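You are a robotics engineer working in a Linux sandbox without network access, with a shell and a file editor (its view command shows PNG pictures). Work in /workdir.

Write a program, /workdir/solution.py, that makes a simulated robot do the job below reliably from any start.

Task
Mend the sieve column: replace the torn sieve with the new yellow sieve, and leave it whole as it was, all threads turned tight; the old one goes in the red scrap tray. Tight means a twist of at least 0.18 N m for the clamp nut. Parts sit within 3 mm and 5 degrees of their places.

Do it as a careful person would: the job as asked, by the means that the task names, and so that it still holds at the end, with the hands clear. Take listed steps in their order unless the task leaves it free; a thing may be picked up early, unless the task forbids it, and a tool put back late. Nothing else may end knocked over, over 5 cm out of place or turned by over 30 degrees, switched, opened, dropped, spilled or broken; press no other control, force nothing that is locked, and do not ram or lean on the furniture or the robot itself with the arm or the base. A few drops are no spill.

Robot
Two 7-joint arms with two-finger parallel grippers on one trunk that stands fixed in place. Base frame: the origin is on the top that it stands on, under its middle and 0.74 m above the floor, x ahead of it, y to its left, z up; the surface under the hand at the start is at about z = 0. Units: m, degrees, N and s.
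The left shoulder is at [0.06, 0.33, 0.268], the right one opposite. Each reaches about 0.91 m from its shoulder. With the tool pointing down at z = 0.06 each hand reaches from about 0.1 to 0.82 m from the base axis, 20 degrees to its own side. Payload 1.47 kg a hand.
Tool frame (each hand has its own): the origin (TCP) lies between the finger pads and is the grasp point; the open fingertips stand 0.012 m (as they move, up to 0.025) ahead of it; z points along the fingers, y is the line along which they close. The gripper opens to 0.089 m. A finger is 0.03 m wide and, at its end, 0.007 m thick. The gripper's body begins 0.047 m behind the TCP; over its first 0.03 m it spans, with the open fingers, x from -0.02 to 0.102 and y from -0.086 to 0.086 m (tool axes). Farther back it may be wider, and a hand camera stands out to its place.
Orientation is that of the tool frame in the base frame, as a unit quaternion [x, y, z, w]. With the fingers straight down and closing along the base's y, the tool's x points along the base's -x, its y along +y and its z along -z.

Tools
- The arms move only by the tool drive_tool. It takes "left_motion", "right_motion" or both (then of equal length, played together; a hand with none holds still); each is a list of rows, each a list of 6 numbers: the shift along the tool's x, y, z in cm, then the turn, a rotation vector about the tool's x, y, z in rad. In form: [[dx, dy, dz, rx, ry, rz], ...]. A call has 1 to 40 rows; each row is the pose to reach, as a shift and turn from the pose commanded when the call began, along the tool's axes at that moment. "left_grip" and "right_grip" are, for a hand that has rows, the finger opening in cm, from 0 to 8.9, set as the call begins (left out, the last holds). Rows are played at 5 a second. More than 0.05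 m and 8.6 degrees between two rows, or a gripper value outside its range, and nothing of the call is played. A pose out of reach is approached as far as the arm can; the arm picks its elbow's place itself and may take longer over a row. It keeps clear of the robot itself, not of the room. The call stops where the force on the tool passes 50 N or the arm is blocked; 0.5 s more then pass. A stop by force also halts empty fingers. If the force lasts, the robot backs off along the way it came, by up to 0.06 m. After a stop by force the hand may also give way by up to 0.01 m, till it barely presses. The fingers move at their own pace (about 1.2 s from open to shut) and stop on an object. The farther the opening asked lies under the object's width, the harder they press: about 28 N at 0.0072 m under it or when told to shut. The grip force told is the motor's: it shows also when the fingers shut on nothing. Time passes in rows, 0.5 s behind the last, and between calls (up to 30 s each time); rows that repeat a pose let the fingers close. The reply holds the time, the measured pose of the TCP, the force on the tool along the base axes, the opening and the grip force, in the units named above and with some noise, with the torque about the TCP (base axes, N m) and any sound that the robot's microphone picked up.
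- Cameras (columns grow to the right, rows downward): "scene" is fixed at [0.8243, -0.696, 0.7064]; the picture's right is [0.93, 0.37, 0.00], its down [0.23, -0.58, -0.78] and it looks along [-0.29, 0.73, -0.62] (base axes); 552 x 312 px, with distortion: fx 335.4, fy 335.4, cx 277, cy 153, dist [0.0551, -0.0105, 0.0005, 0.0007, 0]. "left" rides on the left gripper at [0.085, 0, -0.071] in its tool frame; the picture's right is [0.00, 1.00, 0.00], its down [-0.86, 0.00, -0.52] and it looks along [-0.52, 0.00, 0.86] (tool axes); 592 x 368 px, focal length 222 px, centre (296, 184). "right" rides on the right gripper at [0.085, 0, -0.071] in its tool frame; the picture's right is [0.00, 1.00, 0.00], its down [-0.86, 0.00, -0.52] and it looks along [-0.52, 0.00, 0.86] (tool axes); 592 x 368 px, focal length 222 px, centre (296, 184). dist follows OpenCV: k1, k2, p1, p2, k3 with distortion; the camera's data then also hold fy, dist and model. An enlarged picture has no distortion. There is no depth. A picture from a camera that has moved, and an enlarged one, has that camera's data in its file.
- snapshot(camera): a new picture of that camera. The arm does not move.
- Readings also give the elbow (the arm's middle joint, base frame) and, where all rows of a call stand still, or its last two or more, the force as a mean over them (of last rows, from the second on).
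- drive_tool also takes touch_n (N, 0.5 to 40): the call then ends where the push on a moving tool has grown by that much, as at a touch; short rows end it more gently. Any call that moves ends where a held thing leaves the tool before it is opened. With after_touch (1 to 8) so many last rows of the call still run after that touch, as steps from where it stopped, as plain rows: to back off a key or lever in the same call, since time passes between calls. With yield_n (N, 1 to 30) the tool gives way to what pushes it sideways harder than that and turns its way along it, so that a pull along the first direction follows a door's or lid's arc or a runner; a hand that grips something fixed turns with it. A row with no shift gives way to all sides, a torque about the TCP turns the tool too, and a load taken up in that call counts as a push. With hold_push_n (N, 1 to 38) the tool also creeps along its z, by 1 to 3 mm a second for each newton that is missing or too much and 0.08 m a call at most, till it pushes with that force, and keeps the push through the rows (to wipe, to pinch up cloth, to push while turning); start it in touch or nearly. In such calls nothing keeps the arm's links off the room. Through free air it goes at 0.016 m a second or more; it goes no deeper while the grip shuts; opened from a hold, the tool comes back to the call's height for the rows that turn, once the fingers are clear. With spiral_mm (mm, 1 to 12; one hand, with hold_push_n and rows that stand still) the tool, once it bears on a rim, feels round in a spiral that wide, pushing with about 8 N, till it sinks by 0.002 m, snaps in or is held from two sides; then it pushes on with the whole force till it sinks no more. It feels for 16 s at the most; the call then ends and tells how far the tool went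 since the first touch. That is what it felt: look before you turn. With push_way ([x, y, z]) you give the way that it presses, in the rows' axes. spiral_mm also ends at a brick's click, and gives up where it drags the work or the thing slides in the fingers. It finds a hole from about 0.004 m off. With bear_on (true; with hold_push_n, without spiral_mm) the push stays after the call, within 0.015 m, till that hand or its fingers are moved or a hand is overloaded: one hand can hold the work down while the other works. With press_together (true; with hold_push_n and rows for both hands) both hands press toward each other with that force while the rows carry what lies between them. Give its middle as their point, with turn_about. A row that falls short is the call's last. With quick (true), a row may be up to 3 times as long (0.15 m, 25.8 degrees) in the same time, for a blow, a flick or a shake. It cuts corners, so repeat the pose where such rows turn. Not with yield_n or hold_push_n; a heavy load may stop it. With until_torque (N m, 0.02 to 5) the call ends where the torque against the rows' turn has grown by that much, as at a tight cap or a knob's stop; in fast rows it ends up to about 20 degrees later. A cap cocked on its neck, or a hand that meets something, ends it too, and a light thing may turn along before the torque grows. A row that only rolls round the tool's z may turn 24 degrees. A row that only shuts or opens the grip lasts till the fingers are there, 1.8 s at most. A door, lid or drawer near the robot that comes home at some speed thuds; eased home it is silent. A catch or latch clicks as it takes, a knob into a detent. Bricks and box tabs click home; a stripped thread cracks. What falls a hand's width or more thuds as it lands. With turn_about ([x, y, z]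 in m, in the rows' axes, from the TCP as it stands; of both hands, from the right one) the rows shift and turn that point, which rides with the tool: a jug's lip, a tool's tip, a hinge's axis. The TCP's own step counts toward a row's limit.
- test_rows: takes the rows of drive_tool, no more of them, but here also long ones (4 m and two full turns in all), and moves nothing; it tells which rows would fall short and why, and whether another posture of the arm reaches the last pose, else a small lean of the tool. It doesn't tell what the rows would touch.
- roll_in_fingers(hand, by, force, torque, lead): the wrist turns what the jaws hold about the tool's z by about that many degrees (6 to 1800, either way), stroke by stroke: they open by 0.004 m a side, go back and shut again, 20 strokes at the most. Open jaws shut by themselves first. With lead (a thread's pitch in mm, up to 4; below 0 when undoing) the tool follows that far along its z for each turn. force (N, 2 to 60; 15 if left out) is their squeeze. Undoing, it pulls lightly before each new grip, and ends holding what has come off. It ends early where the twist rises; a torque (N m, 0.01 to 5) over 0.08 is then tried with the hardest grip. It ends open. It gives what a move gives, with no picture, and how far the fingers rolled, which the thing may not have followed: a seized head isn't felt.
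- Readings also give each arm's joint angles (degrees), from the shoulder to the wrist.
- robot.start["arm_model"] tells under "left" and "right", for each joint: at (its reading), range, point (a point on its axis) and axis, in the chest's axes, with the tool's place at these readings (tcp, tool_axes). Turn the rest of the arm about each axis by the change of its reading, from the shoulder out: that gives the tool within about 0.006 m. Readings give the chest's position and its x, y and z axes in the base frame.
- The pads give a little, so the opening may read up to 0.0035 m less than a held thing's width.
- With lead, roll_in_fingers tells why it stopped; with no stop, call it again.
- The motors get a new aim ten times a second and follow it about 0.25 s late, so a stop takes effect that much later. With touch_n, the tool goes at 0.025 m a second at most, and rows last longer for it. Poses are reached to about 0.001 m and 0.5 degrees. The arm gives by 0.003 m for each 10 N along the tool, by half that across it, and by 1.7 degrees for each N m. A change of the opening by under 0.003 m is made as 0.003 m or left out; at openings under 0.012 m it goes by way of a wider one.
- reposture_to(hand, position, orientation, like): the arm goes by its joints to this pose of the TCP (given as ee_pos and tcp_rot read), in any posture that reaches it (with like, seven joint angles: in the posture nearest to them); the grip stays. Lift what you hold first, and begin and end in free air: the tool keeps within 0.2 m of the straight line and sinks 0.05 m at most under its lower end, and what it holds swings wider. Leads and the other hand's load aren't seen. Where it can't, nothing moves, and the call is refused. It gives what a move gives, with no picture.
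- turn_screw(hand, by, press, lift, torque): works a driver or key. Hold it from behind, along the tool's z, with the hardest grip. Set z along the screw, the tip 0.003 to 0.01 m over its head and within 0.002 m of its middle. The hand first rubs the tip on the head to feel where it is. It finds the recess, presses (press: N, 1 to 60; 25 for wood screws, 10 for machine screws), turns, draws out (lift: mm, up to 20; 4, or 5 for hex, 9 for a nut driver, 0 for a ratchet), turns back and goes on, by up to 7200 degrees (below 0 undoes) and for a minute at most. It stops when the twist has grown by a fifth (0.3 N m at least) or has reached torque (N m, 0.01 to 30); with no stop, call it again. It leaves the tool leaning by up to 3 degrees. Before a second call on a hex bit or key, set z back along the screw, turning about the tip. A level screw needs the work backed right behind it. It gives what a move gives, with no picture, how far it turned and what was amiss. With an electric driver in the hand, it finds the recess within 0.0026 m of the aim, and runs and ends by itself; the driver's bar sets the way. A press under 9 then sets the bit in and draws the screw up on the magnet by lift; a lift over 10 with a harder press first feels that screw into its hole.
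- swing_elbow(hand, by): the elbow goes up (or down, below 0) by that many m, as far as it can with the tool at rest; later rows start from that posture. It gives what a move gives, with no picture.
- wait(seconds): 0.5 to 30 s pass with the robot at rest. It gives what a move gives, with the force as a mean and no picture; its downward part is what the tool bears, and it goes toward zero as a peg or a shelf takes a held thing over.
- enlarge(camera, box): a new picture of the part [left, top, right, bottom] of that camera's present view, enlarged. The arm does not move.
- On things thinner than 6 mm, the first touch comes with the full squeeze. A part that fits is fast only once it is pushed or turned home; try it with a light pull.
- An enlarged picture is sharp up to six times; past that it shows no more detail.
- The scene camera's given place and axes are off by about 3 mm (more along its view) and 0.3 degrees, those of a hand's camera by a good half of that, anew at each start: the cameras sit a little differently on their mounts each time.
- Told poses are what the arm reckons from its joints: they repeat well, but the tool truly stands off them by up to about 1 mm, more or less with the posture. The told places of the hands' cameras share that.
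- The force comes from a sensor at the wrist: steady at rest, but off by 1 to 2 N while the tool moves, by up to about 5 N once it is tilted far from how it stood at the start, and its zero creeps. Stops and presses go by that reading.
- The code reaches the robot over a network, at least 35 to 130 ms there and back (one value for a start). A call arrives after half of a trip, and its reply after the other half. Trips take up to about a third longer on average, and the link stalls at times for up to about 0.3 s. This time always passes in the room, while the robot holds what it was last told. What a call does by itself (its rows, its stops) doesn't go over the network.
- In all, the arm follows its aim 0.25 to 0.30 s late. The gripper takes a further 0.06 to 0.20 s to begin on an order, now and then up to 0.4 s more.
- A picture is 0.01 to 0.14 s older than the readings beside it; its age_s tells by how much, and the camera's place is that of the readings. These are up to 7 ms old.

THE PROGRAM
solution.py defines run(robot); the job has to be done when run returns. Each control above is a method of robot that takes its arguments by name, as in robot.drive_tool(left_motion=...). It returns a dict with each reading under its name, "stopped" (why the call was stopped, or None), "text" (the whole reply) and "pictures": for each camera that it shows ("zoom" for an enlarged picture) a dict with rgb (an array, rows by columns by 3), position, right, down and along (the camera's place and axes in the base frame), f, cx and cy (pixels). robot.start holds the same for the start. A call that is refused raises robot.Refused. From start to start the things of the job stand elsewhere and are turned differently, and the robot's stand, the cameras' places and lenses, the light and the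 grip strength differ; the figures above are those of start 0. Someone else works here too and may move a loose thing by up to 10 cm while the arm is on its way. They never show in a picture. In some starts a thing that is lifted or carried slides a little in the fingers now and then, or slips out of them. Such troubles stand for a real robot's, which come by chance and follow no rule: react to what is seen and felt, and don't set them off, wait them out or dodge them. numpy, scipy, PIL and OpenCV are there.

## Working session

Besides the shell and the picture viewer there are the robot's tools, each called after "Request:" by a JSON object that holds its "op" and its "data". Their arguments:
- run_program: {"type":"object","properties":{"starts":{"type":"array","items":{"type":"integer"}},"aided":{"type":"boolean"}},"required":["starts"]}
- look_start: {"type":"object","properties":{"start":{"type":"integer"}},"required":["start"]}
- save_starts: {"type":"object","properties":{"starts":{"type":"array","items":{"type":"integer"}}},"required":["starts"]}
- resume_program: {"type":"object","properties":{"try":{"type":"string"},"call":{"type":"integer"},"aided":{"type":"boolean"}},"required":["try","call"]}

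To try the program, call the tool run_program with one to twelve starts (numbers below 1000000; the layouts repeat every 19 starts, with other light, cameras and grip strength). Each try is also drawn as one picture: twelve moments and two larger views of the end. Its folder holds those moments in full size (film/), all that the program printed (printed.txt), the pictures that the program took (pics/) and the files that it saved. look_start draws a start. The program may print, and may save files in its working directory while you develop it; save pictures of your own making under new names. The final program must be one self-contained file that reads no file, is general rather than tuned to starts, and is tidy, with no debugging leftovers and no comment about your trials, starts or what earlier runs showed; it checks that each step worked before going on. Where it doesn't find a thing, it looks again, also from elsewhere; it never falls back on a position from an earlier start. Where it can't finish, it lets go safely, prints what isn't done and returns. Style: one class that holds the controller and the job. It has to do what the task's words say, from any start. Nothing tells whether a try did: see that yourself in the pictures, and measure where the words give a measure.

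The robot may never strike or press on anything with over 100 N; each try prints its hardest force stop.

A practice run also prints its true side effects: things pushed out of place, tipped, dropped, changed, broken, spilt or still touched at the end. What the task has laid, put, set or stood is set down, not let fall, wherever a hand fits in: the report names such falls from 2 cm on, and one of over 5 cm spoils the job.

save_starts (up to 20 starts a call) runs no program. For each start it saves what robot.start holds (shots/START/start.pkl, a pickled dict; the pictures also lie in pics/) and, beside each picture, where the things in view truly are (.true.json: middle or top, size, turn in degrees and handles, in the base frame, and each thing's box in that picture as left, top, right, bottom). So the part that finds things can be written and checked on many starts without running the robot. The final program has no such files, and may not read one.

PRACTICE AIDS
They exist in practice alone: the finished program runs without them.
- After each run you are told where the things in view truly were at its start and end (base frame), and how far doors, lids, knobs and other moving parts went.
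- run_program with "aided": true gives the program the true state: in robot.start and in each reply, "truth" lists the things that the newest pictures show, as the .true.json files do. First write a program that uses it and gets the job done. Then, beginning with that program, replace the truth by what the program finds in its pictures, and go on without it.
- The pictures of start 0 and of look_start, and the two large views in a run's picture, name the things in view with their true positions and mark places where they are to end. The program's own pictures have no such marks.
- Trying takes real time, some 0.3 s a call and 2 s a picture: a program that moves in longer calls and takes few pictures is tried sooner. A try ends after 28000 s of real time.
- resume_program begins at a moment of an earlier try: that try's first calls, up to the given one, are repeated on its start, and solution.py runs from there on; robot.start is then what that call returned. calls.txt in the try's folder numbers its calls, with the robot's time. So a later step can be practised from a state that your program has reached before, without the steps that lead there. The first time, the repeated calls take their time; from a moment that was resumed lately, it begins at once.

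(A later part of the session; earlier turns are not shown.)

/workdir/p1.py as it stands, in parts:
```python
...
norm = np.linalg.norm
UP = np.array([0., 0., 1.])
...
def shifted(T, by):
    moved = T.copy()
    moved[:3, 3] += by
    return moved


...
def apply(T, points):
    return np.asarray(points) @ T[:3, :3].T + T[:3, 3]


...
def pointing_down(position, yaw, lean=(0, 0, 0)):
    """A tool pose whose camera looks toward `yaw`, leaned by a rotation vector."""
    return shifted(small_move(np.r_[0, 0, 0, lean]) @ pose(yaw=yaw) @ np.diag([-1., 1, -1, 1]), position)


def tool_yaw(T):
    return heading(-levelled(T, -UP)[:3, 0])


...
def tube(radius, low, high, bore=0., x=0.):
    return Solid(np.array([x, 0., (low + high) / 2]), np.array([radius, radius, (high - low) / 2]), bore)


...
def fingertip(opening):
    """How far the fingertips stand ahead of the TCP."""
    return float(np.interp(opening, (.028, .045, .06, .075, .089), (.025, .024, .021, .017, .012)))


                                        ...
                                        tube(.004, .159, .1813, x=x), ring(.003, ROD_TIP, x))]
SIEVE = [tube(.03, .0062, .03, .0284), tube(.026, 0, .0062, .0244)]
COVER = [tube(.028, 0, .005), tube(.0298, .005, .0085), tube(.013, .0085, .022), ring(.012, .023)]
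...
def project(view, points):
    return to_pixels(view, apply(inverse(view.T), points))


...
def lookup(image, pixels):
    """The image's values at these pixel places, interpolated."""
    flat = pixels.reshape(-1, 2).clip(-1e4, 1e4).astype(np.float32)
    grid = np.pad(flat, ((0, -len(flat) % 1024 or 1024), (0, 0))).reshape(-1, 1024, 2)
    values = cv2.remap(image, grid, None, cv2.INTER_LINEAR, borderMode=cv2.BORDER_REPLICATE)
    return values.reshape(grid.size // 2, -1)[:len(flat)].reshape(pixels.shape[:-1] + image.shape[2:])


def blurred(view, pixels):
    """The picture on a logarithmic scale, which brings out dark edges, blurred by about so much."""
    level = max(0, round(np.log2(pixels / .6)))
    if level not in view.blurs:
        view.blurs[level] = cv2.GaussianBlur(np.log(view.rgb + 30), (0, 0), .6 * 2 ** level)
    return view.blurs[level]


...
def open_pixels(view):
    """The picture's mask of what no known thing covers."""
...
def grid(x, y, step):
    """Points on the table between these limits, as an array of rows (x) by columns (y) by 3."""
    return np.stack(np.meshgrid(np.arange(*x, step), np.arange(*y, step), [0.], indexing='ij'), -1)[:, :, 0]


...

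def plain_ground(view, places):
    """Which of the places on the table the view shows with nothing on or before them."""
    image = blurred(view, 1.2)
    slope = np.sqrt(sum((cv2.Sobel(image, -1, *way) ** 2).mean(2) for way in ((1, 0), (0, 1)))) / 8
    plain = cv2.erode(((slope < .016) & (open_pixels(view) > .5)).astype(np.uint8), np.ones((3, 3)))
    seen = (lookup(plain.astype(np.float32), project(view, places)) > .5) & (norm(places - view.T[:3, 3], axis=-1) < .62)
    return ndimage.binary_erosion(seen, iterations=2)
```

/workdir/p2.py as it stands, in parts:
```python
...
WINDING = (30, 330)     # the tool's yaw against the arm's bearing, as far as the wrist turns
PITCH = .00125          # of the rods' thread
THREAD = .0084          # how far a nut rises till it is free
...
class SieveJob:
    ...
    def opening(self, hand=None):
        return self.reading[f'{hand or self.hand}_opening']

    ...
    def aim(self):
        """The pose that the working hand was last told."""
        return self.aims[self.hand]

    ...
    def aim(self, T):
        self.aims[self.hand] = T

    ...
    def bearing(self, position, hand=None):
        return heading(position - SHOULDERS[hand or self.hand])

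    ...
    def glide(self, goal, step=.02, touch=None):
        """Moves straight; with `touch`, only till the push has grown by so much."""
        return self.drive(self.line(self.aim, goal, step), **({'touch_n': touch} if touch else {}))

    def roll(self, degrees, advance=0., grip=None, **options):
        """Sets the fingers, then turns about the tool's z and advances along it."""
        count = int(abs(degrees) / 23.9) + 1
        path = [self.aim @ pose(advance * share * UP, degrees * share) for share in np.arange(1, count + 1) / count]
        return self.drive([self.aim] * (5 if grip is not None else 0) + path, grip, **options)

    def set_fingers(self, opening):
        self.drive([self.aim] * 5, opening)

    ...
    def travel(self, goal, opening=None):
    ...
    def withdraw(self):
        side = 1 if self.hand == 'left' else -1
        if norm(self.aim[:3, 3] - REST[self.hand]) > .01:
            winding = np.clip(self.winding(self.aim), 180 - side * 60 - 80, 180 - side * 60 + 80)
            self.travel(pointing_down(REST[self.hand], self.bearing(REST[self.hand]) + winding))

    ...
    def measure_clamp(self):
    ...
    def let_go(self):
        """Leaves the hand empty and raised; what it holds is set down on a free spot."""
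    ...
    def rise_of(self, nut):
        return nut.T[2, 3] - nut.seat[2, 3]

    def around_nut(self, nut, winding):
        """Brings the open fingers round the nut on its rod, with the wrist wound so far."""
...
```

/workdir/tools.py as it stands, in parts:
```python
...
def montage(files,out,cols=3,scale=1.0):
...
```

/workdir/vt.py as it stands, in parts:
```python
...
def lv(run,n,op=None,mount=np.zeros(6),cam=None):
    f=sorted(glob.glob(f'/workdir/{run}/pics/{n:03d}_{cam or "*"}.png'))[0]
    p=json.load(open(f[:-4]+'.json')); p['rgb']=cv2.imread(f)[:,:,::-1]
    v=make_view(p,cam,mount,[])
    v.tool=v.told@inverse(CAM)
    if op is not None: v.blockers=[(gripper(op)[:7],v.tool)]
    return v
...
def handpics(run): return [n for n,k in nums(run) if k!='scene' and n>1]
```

```bash
cd /workdir && tail -c +29001 p2.py; echo ------; cat p9.py; echo -----; echo ----; cat tools.py vt.py
```

```text
---------------------------------------- handling

    def lose_load(self):
        self.load.lost, self.load.seated, self.load.label_known = True, False, False
        self.load = self.hold = None

    def take(self, part, grasp):
        """Grips the part, after a last look from close by, and lifts it clear of its place."""
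        self.travel(shifted(grasp, .045 * UP), part.width + .018)
        hold = inverse(grasp) @ part.T
        if not self.measure(part):
            raise RuntimeError(f'the {part.name} has moved')
        grasp = part.T @ inverse(hold)
        self.glide(shifted(grasp, .04 * UP))
        if self.glide(grasp, .005, touch=5):
            raise RuntimeError(f'the fingers met something at the {part.name}')
        self.set_fingers(0)
        if abs(self.opening() - part.width) > .005:
            raise RuntimeError(f'the fingers did not close on the {part.name}')
        hold = inverse(self.tool()) @ part.T
        hold[1, 3] = (inverse(grasp) @ part.T)[1, 3]
        self.load, self.hold = part, hold
        rise = part.entry + .006 - (part.T[2, 3] - part.seat[2, 3]) if part.seated else .012
        if self.glide(shifted(self.aim, rise * UP), .002, touch=5):
            self.glide(grasp)
            self.load = self.hold = None
            part.screwed = part.kind == 'nut'
            raise RuntimeError(f'the {part.name} does not come free')
        part.seated = False
        self.measure_hold()

    def carry(self, goal, above):
        self.travel(shifted(goal @ inverse(self.hold), above * UP))
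        self.measure_hold()

    def lower(self, goal, touch):
        """Lowers the load toward the goal till it touches. Returns how high above the goal it then is."""
        self.glide(shifted(goal @ inverse(self.hold), -.004 * UP), .0015, touch)
        return self.load.T[2, 3] - goal[2, 3]

    def release(self):
        part, self.load, self.hold = self.load, None, None
        self.set_fingers(self.opening() + .018)
        self.glide(shifted(self.aim, .045 * UP))
        self.judge_seat(part)

    def set_down(self, goal):
        self.carry(goal, .025)
        self.glide(shifted(goal @ inverse(self.hold), .01 * UP))
        if self.lower(goal, 3) > .0105:
            self.glide(shifted(self.aim, .02 * UP))
            self.table &= norm(TABLE - goal[:3, 3] * (1, 1, 0), axis=-1) > .04
            raise RuntimeError(f'something is in the way of the {self.load.name}')
        self.release()

    def insert(self, goal):
        """Sets the load into its seat; where it catches on the edge, it tries a little to each side."""
        part = self.load
        seat = inverse(self.clamp.T) @ shifted(goal, part.rest * UP)
        entry = part.entry - part.rest
        aside = self.clamp.T[:3, 1] * (.03 if part.kind == 'bar' else 0)
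        self.carry(shifted(self.clamp.T @ seat, aside), entry + .015)
        self.measure_clamp()
        for nudge in [(0, 0, 0)] + list(circle(.0015, 0, 4)):
            goal = shifted(self.clamp.T @ seat, nudge)
            tool = goal @ inverse(self.hold)
            if self.clearance([tool, shifted(tool, .02 * UP)], self.opening(), part) < -.001:
                raise RuntimeError(f'the {part.name} sits too far askew in the fingers')
            self.glide(shifted(tool, (self.aim - tool)[2, 3] * UP))
            self.glide(shifted(tool, (entry + .003) * UP))
            if self.lower(goal, 3) < .002 or self.lower(goal, 4) < .002:
                self.release()
                return
            self.glide(shifted(tool, (entry + .008) * UP), .004)
            self.measure_hold()
        raise RuntimeError(f'the {part.name} does not go home')

    def let_go(self):
        """Leaves the hand empty and raised; what it holds is set down on a free spot."""
        for _ in range(3):
            try:
                if self.load:
                    self.set_aside()
                elif self.aim[2, 3] < .25:
                    self.set_fingers(min(.089, max(.044, self.opening() + .012 * (self.opening() < .07))))
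                    self.glide(shifted(self.aim, .05 * UP), .005, touch=10)
                return
            except RuntimeError:
                pass

    def set_aside(self):
        part = self.load
        goals = [T for spot in self.free_spots(part, part.T[:3, 3], [self.hand]) for T in self.spins(part, spot)]
        options = [(norm((T - part.T)[:3, 3]) + abs(self.winding(T @ inverse(self.hold)) - self.winding(self.aim)) / 1000, T)
                   for T in goals if self.reachable(T @ inverse(self.hold))]
        goal = self.cheapest(options, lambda T: self.clearance([T @ inverse(self.hold)], part.width + .018, part), -1)
        if goal is None:
            raise RuntimeError(f'there is no room for the {part.name}')
        self.set_down(goal)

    # ------------------------------------------------------------ the nuts

    def rise_of(self, nut):
        return nut.T[2, 3] - nut.seat[2, 3]

    def around_nut(self, nut, winding):
        """Brings the open fingers round the nut on its rod, with the wrist wound so far."""
        position = apply(self.clamp.T @ nut.seat, (self.rise_of(nut) + nut.tip + fingertip(nut.width)) * UP)
        grasp = pointing_down(position, self.bearing(position) + winding)
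        if norm((self.aim - grasp)[:3, 3]) > .005:
            self.travel(shifted(grasp, .035 * UP), .044)
            self.measure_clamp()
            position = apply(self.clamp.T @ nut.seat, (self.rise_of(nut) + nut.tip + fingertip(nut.width)) * UP)
            grasp = pointing_down(position, tool_yaw(grasp))
            self.glide(shifted(grasp, .03 * UP))
            if self.glide(grasp, .005, touch=5):
                raise RuntimeError('the fingers met something at the clamp nut')
        else:
            self.roll(self.winding(self.aim) - winding, grip=.042)
            self.measure_clamp()
            position = apply(self.clamp.T @ nut.seat, (self.rise_of(nut) + nut.tip + fingertip(nut.width)) * UP)
            self.glide(pointing_down(position, tool_yaw(grasp)))

    def spin(self, nut, turns):
        """Turns the nut stroke by stroke, down the rod or (below 0) up. Returns whether it has come home."""
        stroke = np.sign(turns) * (WINDING[1] - WINDING[0] - 4)
        for _ in range(int(np.ceil(turns * 360 / stroke))):
            self.around_nut(nut, 180 + stroke / 2)
            home = self.roll(stroke, PITCH * stroke / 360, 0, **({'until_torque': .1} if turns > 0 else {}))
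            if abs(self.opening() - nut.width) > .005:
                raise RuntimeError('the fingers did not close on the clamp nut')
            if home:
                break
            rise = np.clip(self.rise_of(nut) - PITCH * stroke / 360, 0, THREAD)
            nut.T = shifted(nut.T, (rise - self.rise_of(nut)) * UP)
        self.set_fingers(.044)
        self.glide(pointing_down(self.aim[:3, 3] + .04 * UP, tool_yaw(self.aim)))
        return home

    def unscrew(self, nut):
        self.spin(nut, -max(.8, (THREAD - self.rise_of(nut)) / PITCH + .3))
        nut.screwed = False

    def tighten(self, nut):
        """Runs the nut down its rod and tries it with the full torque."""
        nut.screwed = True
        if self.rise_of(nut) > .0012:
            self.spin(nut, min(3.2, self.rise_of(nut) / PITCH + 1))
            return False
        self.around_nut(nut, 270)
        for _ in range(4):
            self.call('roll_in_fingers', hand=self.hand, by=180, force=30, torque=TORQUE, lead=1000 * PITCH)
            self.aim = self.tool()
            tight = 'rose to the torque' in self.reading['text']
            if tight:
                break
        self.glide(pointing_down(self.aim[:3, 3] + .04 * UP, tool_yaw(self.aim)))
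        return tight and self.measure(nut) and nut.seated and self.rise_of(nut) < .0012

    # ------------------------------------------------------------ the job

    def choose_hand(self, part, goal=None):
        """The hand that reaches the part and its goal best; failing that, the part alone."""
        here = part.T[:3, 3] * (1, 1, 0) + max(part.T[2, 3] + .09, .13) * UP
        for positions in ([here] if goal is None else [here, goal + .09 * UP], [here]):
            spare = {hand: min(self.spare_reach(hand, *positions), .045) + .015 * (hand == self.hand) for hand in SHOULDERS}
            hand = max(spare, key=spare.get)
            if self.spare_reach(hand, *positions) > 0:
                break
        self.use(hand)
        if hand not in self.mounts and self.spare_reach(hand, self.clamp.T[:3, 3] + .24 * UP) > .002 \
                and (part.seated or (goal is not None and goal[2] > .05)):
            self.calibrate()
        return goal is None or self.spare_reach(hand, goal + .09 * UP) > 0

    def move(self, part, goals, seat=False):
        grasp, goal = self.plan(part, goals)
        self.take(part, grasp)
        if seat:
            self.insert(goal)
        else:
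            self.set_down(goal)

    def park(self, part, near=None, hands=None):
        near = part.T[:3, 3] if near is None else near
        spots = self.free_spots(part, near, hands or [self.hand])
        self.move(part, [(rank, T) for rank, spot in enumerate(spots) for T in self.spins(part, spot)])

    def take_off(self, part):
        """One step toward having the part off the clamp. Each such step returns whether its work is done."""
        self.choose_hand(part)
        self.locate(part)
        if not part.seated and part.T[2, 3] < .06:
            return True
        if part.seated and part.screwed:
            self.unscrew(part)
        else:
            self.park(part)
        return False

    def scrap(self, part):
        reaches = self.choose_hand(part, self.tray.T[:3, 3] + .03 * UP)
        self.locate(part)
        local = inverse(self.tray.T) @ part.T
        if np.abs(local[:2, 3]).max() < .036 and local[2, 3] < .008:
            return True
        if not reaches:
            self.park(part, self.tray.T[:3, 3], SHOULDERS)
            return False
        self.find_tray([self.snapshot(), self.snapshot('scene')])
        self.move(part, [(0, T) for T in self.spins(part, shifted(self.tray.T, .003 * UP))])
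        return False

    def put_on(self, part):
        seat = self.clamp.T @ part.seat
        reaches = self.choose_hand(part, seat[:3, 3])
        self.locate(part)
        seat = self.clamp.T @ part.seat
        if part.kind == 'sieve' and (part.seated or not part.label_known):
            self.read_label(part)
        if part.seated and (part.kind != 'sieve' or abs(heading((inverse(seat) @ part.T)[:3, 0])) < 3.5):
            return True
        if not reaches:
            self.park(part, seat[:3, 3], SHOULDERS)
        else:
            self.move(part, [(0, T) for T in ([seat] if part.kind == 'sieve' else self.spins(part, seat))], seat=True)
        return False

    def screw_on(self, nut):
        if not nut.seated:
            self.put_on(nut)
            return False
        self.choose_hand(nut)
        self.locate(nut)
        return nut.seated and self.tighten(nut)

    def persist(self, step, part):
        trouble = 'it took too many tries'
        for _ in range(16):
            try:
                if step(part):
                    return
            except RuntimeError as setback:
                trouble = setback
                self.let_go()
        raise RuntimeError(trouble)

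    def run(self):
        steps = [('take off', self.take_off, part) for part in self.nuts + [self.bar, self.red]] \
            + [('scrap', self.scrap, self.torn)] \
            + [('put on', self.put_on, part) for part in (self.new, self.red, self.bar)] \
            + [('screw on', self.screw_on, nut) for nut in self.nuts]
        try:
            self.survey()
            while steps:
                self.persist(*steps[0][1:])
                steps.pop(0)
        except RuntimeError as trouble:
            print(f'Stopped: {trouble}. Not done: ' + ', '.join(f'{verb} the {part.name}' for verb, _, part in steps))
        self.let_go()
        self.withdraw()


def run(robot):
    SieveJob(robot).run()
------


# ---- dev wrapper (not part of the final program)
import time as _time, traceback as _tb, pickle as _pk
np.set_printoptions(precision=4, suppress=True, linewidth=200)
_L = SimpleNamespace(f=None, depth=0, n=0, job=None, truth=[], fits=0, t0=_time.time())
def _log(*a):
    print('%4d %6.1f %s' % (_L.n, _L.job.reading['time'] if _L.job else 0, ' ' * _L.depth), *a, file=_L.f, flush=True)
def _s(x):
    if isinstance(x, np.ndarray) and x.shape == (4, 4):
        return '<%.4f %.4f %.4f y%.1f t%.1f>' % (*x[:3, 3], tool_yaw(x) if x[2, 2] < -.3 else heading(x[:3, 0]), min(tilt(x), 180 - tilt(x)) if x[2, 2] < -.999 else tilt(x))
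    if isinstance(x, SimpleNamespace): return getattr(x, 'name', 'ns')
    if isinstance(x, tuple): return '(' + ','.join(map(_s, x)) + ')'
    if isinstance(x, list): return 'list%d' % len(x)
    if isinstance(x, (float, np.floating)): return '%.4g' % x
    return str(x)[:60]
def _truth(name, T):
    c = [t for t in _L.truth if t['name'] == name.replace('clamp', 'sieve clamp') * (name == 'clamp') + name * (name != 'clamp') and 'centre' in t]
    if not c: return ''
    t = min(c, key=lambda t: norm(np.array(t['centre']) - T[:3, 3]))
    h = {'clamp': .091, 'clamp nut': .0105, 'clamp bar': .005, 'sieve cover': .0115}.get(name, .015)
    return 'TRUE d=%s yaw %s tilt %s' % (np.round((apply(T, h * UP) - t['centre']) * 1e3, 1), t['yaw'], t['tilt'])
def _wrap(name):
    f = getattr(SieveJob, name)
    def g(self, *a, **k):
        _L.job = self; quiet = name in ('measure', 'measure_clamp', 'measure_hold', 'plan', 'lower', 'travel')
        if not quiet: _log(name, self.hand, *map(_s, a))
        _L.depth += 1
        try: r = f(self, *a, **k)
        except RuntimeError as e:
            if not getattr(e, 'seen', 0): _log('!!', name, str(e)[:120]); e.seen = 1
            raise
        finally: _L.depth -= 1
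        if name == 'measure': _log(name, a[0].name, r, _s(a[0].T), 'seated' * a[0].seated, _truth(a[0].name, a[0].T))
        elif name in ('measure_clamp', 'calibrate'): _log(name, _s(self.clamp.T), _truth('clamp', self.clamp.T), self.mounts[self.hand] * 1e3 if name == 'calibrate' else '')
        elif name == 'measure_hold': _log(name, self.hold[:3, 3] * 1e3, self.hold[:3, 2], _truth(self.load.name, self.load.T))
        elif name == 'lower': _log(name, _s(r), self.reading[self.hand + '_contact_force'], (self.tool() - a[0] @ inverse(self.hold))[:2, 3] * 1e3)
        elif name == 'travel': _log(name, _s(a[0]), (self.tool() - a[0])[:3, 3] * 1e3, 'q7', self.reading[self.hand + '_joint angles'][6])
        elif r is not None: _log(name, '->', _s(r))
        return r
    setattr(SieveJob, name, g)
for _n in 'survey calibrate measure measure_clamp measure_hold read_label search plan take release set_down insert lower let_go spin tighten take_off scrap put_on screw_on travel turn_up confirm'.split():
    if hasattr(SieveJob, _n): _wrap(_n)
_fit = fit
def fit(views, shape, T, freedom, reach=.004, mount=None, pivot=None):
    r = _fit(views, shape, T, freedom, reach, mount, pivot)
    if reach > .001: _log('  fit q%.2f' % r[1], len(views), (r[0] - T)[:3, 3] * 1e3)
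    return r
class _Proxy:
    def __init__(s, r): s.r = r; s.start = r.start; s.Refused = r.Refused
    def __getattr__(s, name):
        def g(**k):
            r = getattr(s.r, name)(**k); _L.n += 1
            if r.get('truth'):
                names = {t['name'] for t in r['truth']}
                _L.truth = r['truth'] + [t for t in _L.truth if t['name'] not in names]
            if name == 'test_rows': _log('TEST', r['text'][:300])
            elif name == 'roll_in_fingers': _log('ROLL', ' | '.join(l for l in r['text'].split('\n') if not l.startswith(('left_', 'right_', 'chest', 'time')))[:200])
            elif r.get('stopped') and "row's line" not in r['stopped']: _log('STOP', r['stopped'][:100])
            if 'heard' in r['text']: _log('HEARD', r['text'].split('heard')[1][:40].split('\n')[0])
            return r
        return g
def _main(job): job.run()
def run(robot):
    _L.f = open('log.txt', 'w'); job = SieveJob(_Proxy(robot))
    try: _main(job)
    except Exception:
        _log(_tb.format_exc()); print(_tb.format_exc()[-700:])
    m = np.dstack([job.table * 255, job.ground * 120, (job.tall_distance < 0) * 255]).astype(np.uint8)[::-1, ::-1]
    cv2.imwrite('map_dev.png', m); _log('END real %.0f cpu %.0f' % (_time.time() - _L.t0, _time.process_time())); _L.f.close()
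-----
----
import json,pickle,numpy as np,cv2
def load(s): return pickle.load(open(f'/workdir/shots/{s}/start.pkl','rb'))
def truth(s):
    out={}
    for c in('scene','left','right'):
        for t in json.load(open(f'/workdir/shots/{s}/pics/000_{c}.true.json'))['things']:
            k=t['name']+('_top' if 'top' in t else '')
            if k=='clamp nut':
                if all(t['centre']!=o['centre'] for o in out.setdefault(k,[])): out[k].append(t)
            else: out.setdefault(k,t)
    return out
def montage(files,out,cols=3,scale=1.0):
    ims=[cv2.imread(f) if isinstance(f,str) else f for f in files]
    h=max(i.shape[0] for i in ims);w=max(i.shape[1] for i in ims)
    ims=[cv2.copyMakeBorder(i,0,h-i.shape[0],0,w-i.shape[1],cv2.BORDER_CONSTANT) for i in ims]
    while len(ims)%cols: ims.append(np.zeros_like(ims[0]))
    M=np.vstack([np.hstack(ims[r:r+cols]) for r in range(0,len(ims),cols)])
    if scale!=1: M=cv2.resize(M,None,fx=scale,fy=scale,interpolation=cv2.INTER_CUBIC if scale>1 else cv2.INTER_AREA)
    cv2.imwrite(out,M)
import json,glob,sys,numpy as np,cv2,tools
import p1
from p1 import *
np.set_printoptions(precision=4,suppress=True,linewidth=170)
CAM=np.eye(4); CAM[:3,:3]=np.array([[0,1,0],[-.8572,0,-.515],[-.515,0,.8572]]).T; CAM[:3,3]=[.085,0,-.071]
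def lv(run,n,op=None,mount=np.zeros(6),cam=None):
    f=sorted(glob.glob(f'/workdir/{run}/pics/{n:03d}_{cam or "*"}.png'))[0]
    p=json.load(open(f[:-4]+'.json')); p['rgb']=cv2.imread(f)[:,:,::-1]
    v=make_view(p,cam,mount,[])
    v.tool=v.told@inverse(CAM)
    if op is not None: v.blockers=[(gripper(op)[:7],v.tool)]
    return v
def draw(v,items,k=2,spacing=.001):
    im=cv2.resize(np.clip(255*(v.rgb/255)**.7,0,255).astype(np.uint8)[:,:,::-1],None,fx=k,fy=k,interpolation=cv2.INTER_CUBIC)
    for i,(sh,T) in enumerate(items):
        for u in visible_edges(v,sh,T,spacing)[1]:
            cv2.circle(im,tuple(int(x) for x in np.round(((u+.5)*k-.5)*16)),16,[(255,0,255),(0,255,0),(255,255,0)][i%3],-1,cv2.LINE_AA,4)
    return im
def show(T): return '%s yaw %.2f tilt %.2f'%(T[:3,3],heading(T[:3,0]),tilt(T))
def nums(run):
    return [(int(f.split('/')[-1][:3]),f.split('_')[-1][:-4]) for f in sorted(glob.glob(f'/workdir/{run}/pics/*.png'))]
def handpics(run): return [n for n,k in nums(run) if k!='scene' and n>1]
```

```bash
cd /workdir && ls runs/ && ls runs/013_start19 runs/013_start19/pics | head -80 && sed -n 1,60p runs/013_start19/log.txt | cut -c1-200; cat t8.py | head -50
```

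```text
002_start1
003_start1
004_start1
005_start1
006_start1
007_start2
007_start3
007_start4
007_start5
008_start1
009_start1
010_start1
011_start19
011_start20
011_start21
011_start22
011_start23
011_start24
011_start25
011_start26
011_start27
011_start28
011_start29
011_start30
012_start20
012_start24
012_start27
012_start30
013_start19
013_start20
014_start20
runs/013_start19:
calls.txt
film
film.png
log.txt
map_dev.png
pics
printed.txt
solution.py

runs/013_start19/pics:
000_left.json
000_left.png
000_right.json
000_right.png
000_scene.json
000_scene.png
002_right.json
002_right.png
005_right.json
005_right.png
008_left.json
008_left.png
011_left.json
011_left.png
014_scene.json
014_scene.png
017_right.json
017_right.png
018_zoom.json
018_zoom.png
019_zoom.json
019_zoom.png
022_right.json
022_right.png
023_zoom.json
023_zoom.png
024_zoom.json
024_zoom.png
026_right.json
026_right.png
027_zoom.json
027_zoom.png
028_zoom.json
028_zoom.png
029_zoom.json
029_zoom.png
032_right.json
032_right.png
033_zoom.json
033_zoom.png
034_zoom.json
034_zoom.png
040_right.json
040_right.png
041_zoom.json
041_zoom.png
042_zoom.json
042_zoom.png
048_right.json
048_right.png
049_zoom.json
049_zoom.png
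050_zoom.json
050_zoom.png
056_right.json
056_right.png
057_zoom.json
057_zoom.png
058_zoom.json
058_zoom.png
063_right.json
063_right.png
064_zoom.json
064_zoom.png
065_zoom.json
065_zoom.png
071_right.json
071_right.png
072_zoom.json
   0    0.0  survey left
   1    2.0   travel <0.4700 -0.2400 0.3200 y-27.6 t0.0> [0.2 0.3 0.3] q7 -131.3
   3    6.8   travel <0.5000 -0.1600 0.3200 y-178.9 t0.0> [0.2 0.7 0.2] q7 20.4
   5    9.7   travel <0.3300 -0.4200 0.3400 y141.6 t0.0> [-0.1  0.2 -0.4] q7 44.7
   6   11.8   travel <0.4700 0.2400 0.3200 y27.6 t0.0> [-0.3  0.8  0.2] q7 -137.2
   8   16.5   travel <0.5000 0.1600 0.3200 y178.9 t0.0> [0.5 0.4 0.2] q7 20.2
  10   19.4   travel <0.3300 0.4200 0.3400 y-141.6 t0.0> [-0.9  0.3  0.2] q7 32.3
  11   19.4     fit q0.67 6 [-2.3651 -0.8077  0.    ]
  11   19.4     fit q0.41 8 [-0.4285  1.886   0.    ]
  11   19.4  take_off left clamp nut
  11   19.4   calibrate right
  12   33.8    travel <0.5976 -0.1008 0.2400 y155.6 t0.0> [0.1651 0.9077 0.1   ] q7 41.6
  16   39.6    travel <0.5976 -0.1008 0.2400 y-24.4 t0.0> [ 0.0651  0.7077 -0.    ] q7 -132.7
  19   39.6      fit q0.86 6 [ 1.0522 -0.7618  0.    ]
  19   39.6   calibrate <0.5987 -0.1016 0.0000 y65.6 t0.0> TRUE d=[-0.3 -0.6  0. ] yaw 65.0 tilt 0 [-0.6551  1.1299  0.3625  3.5636  1.0551 -0.0975]
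  20   42.9   travel <0.5714 -0.1617 0.2300 y-24.4 t0.0> [ 0.0732 -0.0233  0.5   ] q7 -137.8
  23   42.9      fit q0.78 3 [-0.5099  0.371   0.    ]
  23   42.9   measure_clamp <0.5982 -0.1012 0.0000 y65.6 t0.0> TRUE d=[-0.8 -0.2  0. ] yaw 65.0 tilt 0 
  24   42.9      fit q0.89 1 [0.1528 0.0477 0.061 ]
  24   42.9   measure clamp nut True <0.5716 -0.1615 0.1686 y65.6 t0.0> seated TRUE d=[ 0.6 -0.5  0.1] yaw 65.0 tilt 0
  24   42.9   spin right clamp nut -7.314
  25   51.9    travel <0.5709 -0.1613 0.2316 y50.3 t0.0> [-0.2791  0.4885  0.2673] q7 143.2
  28   51.9       fit q0.82 3 [0.2682 0.0866 0.    ]
  28   51.9    measure_clamp <0.5984 -0.1011 0.0000 y65.6 t0.0> TRUE d=[-0.6 -0.1  0. ] yaw 65.0 tilt 0 
  35   64.8       fit q0.83 3 [0.0279 0.2225 0.    ]
  35   64.8    measure_clamp <0.5985 -0.1009 0.0000 y65.8 t0.0> TRUE d=[-0.5  0.1  0. ] yaw 65.0 tilt 0 
  41   75.8       fit q0.83 3 [0.5109 0.2821 0.    ]
  41   75.8    measure_clamp <0.5990 -0.1006 0.0000 y65.6 t0.0> TRUE d=[-0.   0.4  0. ] yaw 65.0 tilt 0 
  47   87.1       fit q0.83 3 [-0.0275 -0.5531  0.    ]
  47   87.1    measure_clamp <0.5990 -0.1012 0.0000 y66.1 t0.0> TRUE d=[-0.   0.8  0. ] yaw 66.0 tilt 0 
  53   98.0       fit q0.82 3 [-0.0537  0.304   0.    ]
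  53   98.0    measure_clamp <0.5989 -0.1009 0.0000 y66.2 t0.0> TRUE d=[-0.1  1.1  0. ] yaw 66.0 tilt 0 
  59  108.7       fit q0.85 3 [-0.0159  0.11    0.    ]
  59  108.7    measure_clamp <0.5989 -0.1007 0.0000 y66.2 t0.0> TRUE d=[-0.1  1.3  0. ] yaw 66.0 tilt 0 
  65  119.5       fit q0.81 3 [-0.0004 -0.7008  0.    ]
  65  119.5    measure_clamp <0.5989 -0.1014 0.0000 y66.3 t0.0> TRUE d=[-0.1  0.6  0. ] yaw 66.0 tilt 0 
  71  130.3       fit q0.84 3 [-0.0364  0.9857  0.    ]
  71  130.3    measure_clamp <0.5989 -0.1005 0.0000 y66.1 t0.0> TRUE d=[-0.1  1.5  0. ] yaw 66.0 tilt 0 
  77  141.2       fit q0.81 3 [ 0.0522 -0.338   0.    ]
  77  141.2    measure_clamp <0.5989 -0.1008 0.0000 y66.3 t0.0> TRUE d=[-0.1  1.2  0. ] yaw 66.0 tilt 0 
  81  150.7   spin -> False
  81  150.7  take_off -> False
  81  150.7  take_off right clamp nut
  84  150.7      fit q0.84 3 [-0.0886 -0.8591  0.    ]
  84  150.7   measure_clamp <0.5988 -0.1017 0.0000 y66.1 t0.0> TRUE d=[-0.2  0.3  0. ] yaw 66.0 tilt 0 
  85  150.7      fit q0.92 1 [-0.8765  0.2435 -0.4816]
  85  150.7   measure clamp nut True <0.5724 -0.1621 0.1766 y66.1 t0.0> seated TRUE d=[ 0.4 -0.1  0.1] yaw -159.0 tilt 0
  85  150.7   plan -> (<0.5724 -0.1621 0.2046 y-53.9 t0.0>,<0.4600 -0.1000 0.0000 y75.0 t0.0>)
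  85  150.7   take right clamp nut <0.5724 -0.1621 0.2046 y-53.9 t0.0>
  86  154.2    travel <0.5724 -0.1621 0.2496 y-53.9 t0.0> [ 0.471   0.2852 -0.4788] q7 -107.4
  87  154.2       fit q0.89 1 [-0.0069  0.1978  0.0687]
  87  154.2    measure clamp nut True <0.5727 -0.1622 0.1764 y66.1 t0.0> seated TRUE d=[ 0.7 -0.2 -0.1] yaw -159.0 tilt 0
  92  161.9       fit q0.94 1 [0.4351 0.8796 0.6967]
  92  161.9    measure_hold [ 0.4425  0.8705 27.3876] [-0.02   -0.0026 -0.9998] TRUE d=[0.5 0.1 0.8] yaw -160.0 tilt 0
  92  161.9   set_down right <0.4600 -0.1000 0.0000 y75.0 t0.0>
  93  166.0    travel <0.4594 -0.1005 0.0524 y-45.0 t1.2> [-0.1611  0.2915  0.1069] q7 -100.2
  94  166.0       fit q0.91 1 [-0.7322 -0.0587  1.4604]
  94  166.0    measure_hold [ 0.8874  0.3049 25.9198] [-0.0218 -0.0017 -0.9998] TRUE d=[0.1 0.2 1.1] yaw -153.0 tilt 1
  96  169.4    lower 0.0008662 [0.0, -0.1, 0.3] [0.2565 0.7118]
  96  169.4    release right
from vt import *
ims=[]
G2=grid((.2,.75),(-.3,.6),.004)
for s,n in ((20,6),(19,6)):
    run=f'runs/013_start{s}'
    for n in [n for n,k in nums(run) if k=='left' and n>0][:2]:
        v=lv(run,n,.06); L=blurred(v,2.4); c=lookup(L[...,2]-L[...,0],project(v,G2))
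        ims.append(cv2.applyColorMap(np.clip((c+.3)*600,0,255).astype(np.uint8)[::-1,::-1],cv2.COLORMAP_JET))
for s in (21,23,26,28):
        run=f'runs/011_start{s}'; v=lv(run,handpics(run)[0],.089); L=blurred(v,2.4); c=lookup(L[...,2]-L[...,0],project(v,G2))
        ims.append(cv2.applyColorMap(np.clip((c+.3)*600,0,255).astype(np.uint8)[::-1,::-1],cv2.COLORMAP_JET))
tools.montage(ims,'v/m1.png',4,1.5)
```

```bash
cd /workdir && cat > t9.py <<'E'
from vt import *
import sys
def pg(view, places, a=.016, c=.004):
    image = blurred(view, 1.2)
    soft = blurred(view, 2.4)
    def slope(im): return np.sqrt(sum((cv2.Sobel(im, -1, *way) ** 2).reshape(*im.shape[:2], -1).mean(2) for way in ((1, 0), (0, 1)))) / 8
    s1=slope(image); s2=slope(soft[...,2]-soft[...,0])
    plain = cv2.erode(((s1 < a) & (s2<c) & (open_pixels(view) > .5)).astype(np.uint8), np.ones((3, 3)))
    seen = (lookup(plain.astype(np.float32), project(view, places)) > .5) & (norm(places - view.T[:3, 3], axis=-1) < .62)
    return ndimage.binary_erosion(seen, iterations=2), s2
G=grid((.1,.8),(-.64,.64),.004)
ims=[]
L=[('runs/013_start19',8,.06),('runs/013_start19',11,.06),('runs/013_start20',8,.06),('runs/013_start20',11,.06)]+[(f'runs/011_start{s}',handpics(f'runs/011_start{s}')[0],.089) for s in range(19,31)]
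for run,n,op in L:
    v=lv(run,n,op); m,s2=pg(v,G)
    lab=ndimage.label(m)[0]
    col=(np.random.RandomState(1).rand(lab.max()+1,3)*200+55); col[0]=0
    im=lookup(v.rgb,project(v,G))[...,::-1]
    ims.append(np.hstack([im[::-1,::-1],col[lab][::-1,::-1]]).astype(np.uint8))
    print(run,n,np.percentile(lookup(s2,project(v,G))[m],[50,90]))
tools.montage(ims,'v/m1.png',3,1)
E
python t9.py
```

```text
runs/013_start19 8 [0.0007 0.0013]
runs/013_start19 11 [0.0007 0.0014]
runs/013_start20 8 [0.0005 0.0012]
runs/013_start20 11 [0.0007 0.0016]
runs/011_start19 3 [0.0007 0.0014]
runs/011_start20 3 [0.0005 0.0011]
runs/011_start21 3 [0.0007 0.0014]
runs/011_start22 3 [0.0007 0.0014]
runs/011_start23 3 [0.0005 0.0012]
runs/011_start24 3 [0.0007 0.0015]
runs/011_start25 3 [0.0006 0.0014]
runs/011_start26 3 [0.0006 0.0013]
runs/011_start27 3 [0.0005 0.0011]
runs/011_start28 3 [0.0005 0.001 ]
runs/011_start29 3 [0.0007 0.0015]
runs/011_start30 3 [0.0008 0.0015]
```

View /workdir/v/m1.png

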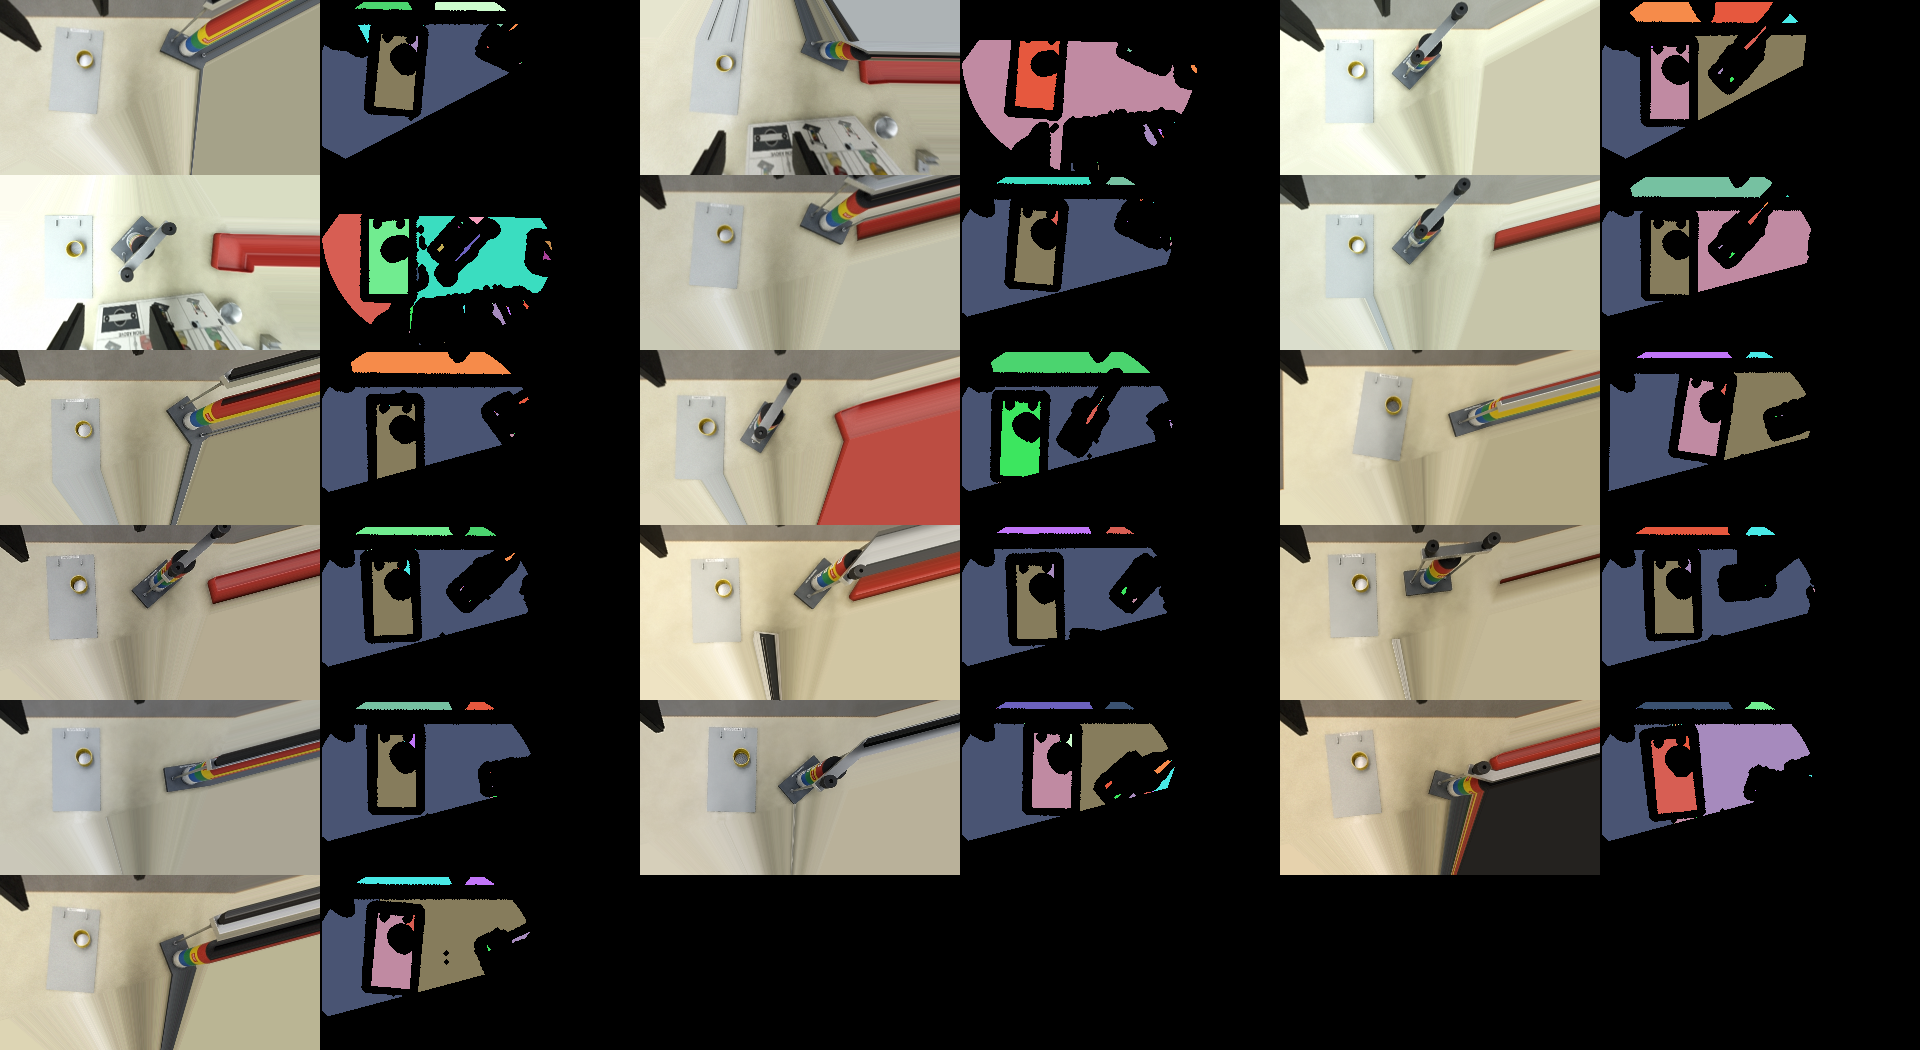

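```bash
cd /workdir && python - <<'E'
import re
s=open('p1.py').read()
old=s[s.index("def plain_ground"):]
new='''def slope(image):
    """How steeply the picture changes at each pixel."""
    return np.sqrt(sum((np.atleast_3d(cv2.Sobel(image, -1, *way)) ** 2).mean(2) for way in ((1, 0), (0, 1)))) / 8


def plain_ground(view, places):
    """Which of the places on the table the view shows with nothing on or before them."""
    soft = blurred(view, 2.4)
    plain = (slope(blurred(view, 1.2)) < .016) & (slope(soft[..., 2] - soft[..., 0]) < .004) & (open_pixels(view) > .5)
    plain = cv2.erode(plain.astype(np.float32), np.ones((3, 3)))
    seen = (lookup(plain, project(view, places)) > .5) & (norm(places - view.T[:3, 3], axis=-1) < .62)
    return ndimage.binary_erosion(seen, iterations=2)
'''
s=s.replace(old,new)
s=s.replace("SIEVE = [tube(.03, .0062, .03, .0284), tube(.026, 0, .0062, .0244)]","SIEVE = [tube(.03, .0062, .03, .0284), tube(.026, 0, .0062, .0244)]")
open('p1.py','w').write(s)
s=open('p2.py').read()
old=s[s.index("    def around_nut"):s.index("    def unscrew")]
new='''    def nut_grasp(self, nut, yaw):
        height = self.rise_of(nut) + nut.tip + fingertip(nut.width)
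        return pointing_down(apply(self.clamp.T @ nut.seat, height * UP), yaw)

    def come_round(self, nut, winding):
        """Brings the open fingers round the nut on its rod, with the wrist wound so far."""
        yaw = self.bearing(nut.T[:3, 3]) + winding
        self.travel(shifted(self.nut_grasp(nut, yaw), .035 * UP), .044)
        self.measure_clamp()
        self.glide(shifted(self.nut_grasp(nut, yaw), .03 * UP))
        if self.glide(self.nut_grasp(nut, yaw), .005, touch=5):
            raise RuntimeError('the fingers met something at the clamp nut')

    def leave_nut(self):
        self.set_fingers(.044)
        self.glide(pointing_down(self.aim[:3, 3] + .04 * UP, tool_yaw(self.aim)))

    def spin(self, nut, turns):
        """Turns the nut stroke by stroke, down the rod till it meets the bar or (below 0) up."""
        stroke = np.sign(turns) * (WINDING[1] - WINDING[0] - 4)
        self.come_round(nut, 180 + stroke / 2)
        for done in range(int(np.ceil(turns * 360 / stroke))):
            if done:
                self.roll(-stroke, grip=.042)
                if done % 3 == 0:
                    self.measure_clamp()
                self.glide(self.nut_grasp(nut, tool_yaw(self.aim)))
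            home = self.roll(stroke, PITCH * stroke / 360, 0, **({'until_torque': .1} if turns > 0 else {}))
            if abs(self.opening() - nut.width) > .005:
                raise RuntimeError('the fingers did not close on the clamp nut')
            if home:
                break
            rise = np.clip(self.rise_of(nut) - PITCH * stroke / 360, 0, THREAD)
            nut.T = shifted(nut.T, (rise - self.rise_of(nut)) * UP)
        self.leave_nut()

'''
s=s.replace(old,new)
s=s.replace("self.around_nut(nut, 270)","self.come_round(nut, 270)")
s=s.replace("""                break
        self.glide(pointing_down(self.aim[:3, 3] + .04 * UP, tool_yaw(self.aim)))
        return tight and""","""                break
        self.leave_nut()
        return tight and""")
s=s.replace("""        self.let_go()
        self.withdraw()


def run""","""        self.let_go()
        try:
            self.withdraw()
        except RuntimeError as trouble:
            print(f'The hand is not back at rest: {trouble}')


def run""")
open('p2.py','w').write(s)
E
cat p1.py p2.py p9.py > solution.py && python -c "import solution"
```

```text
(no output)
```

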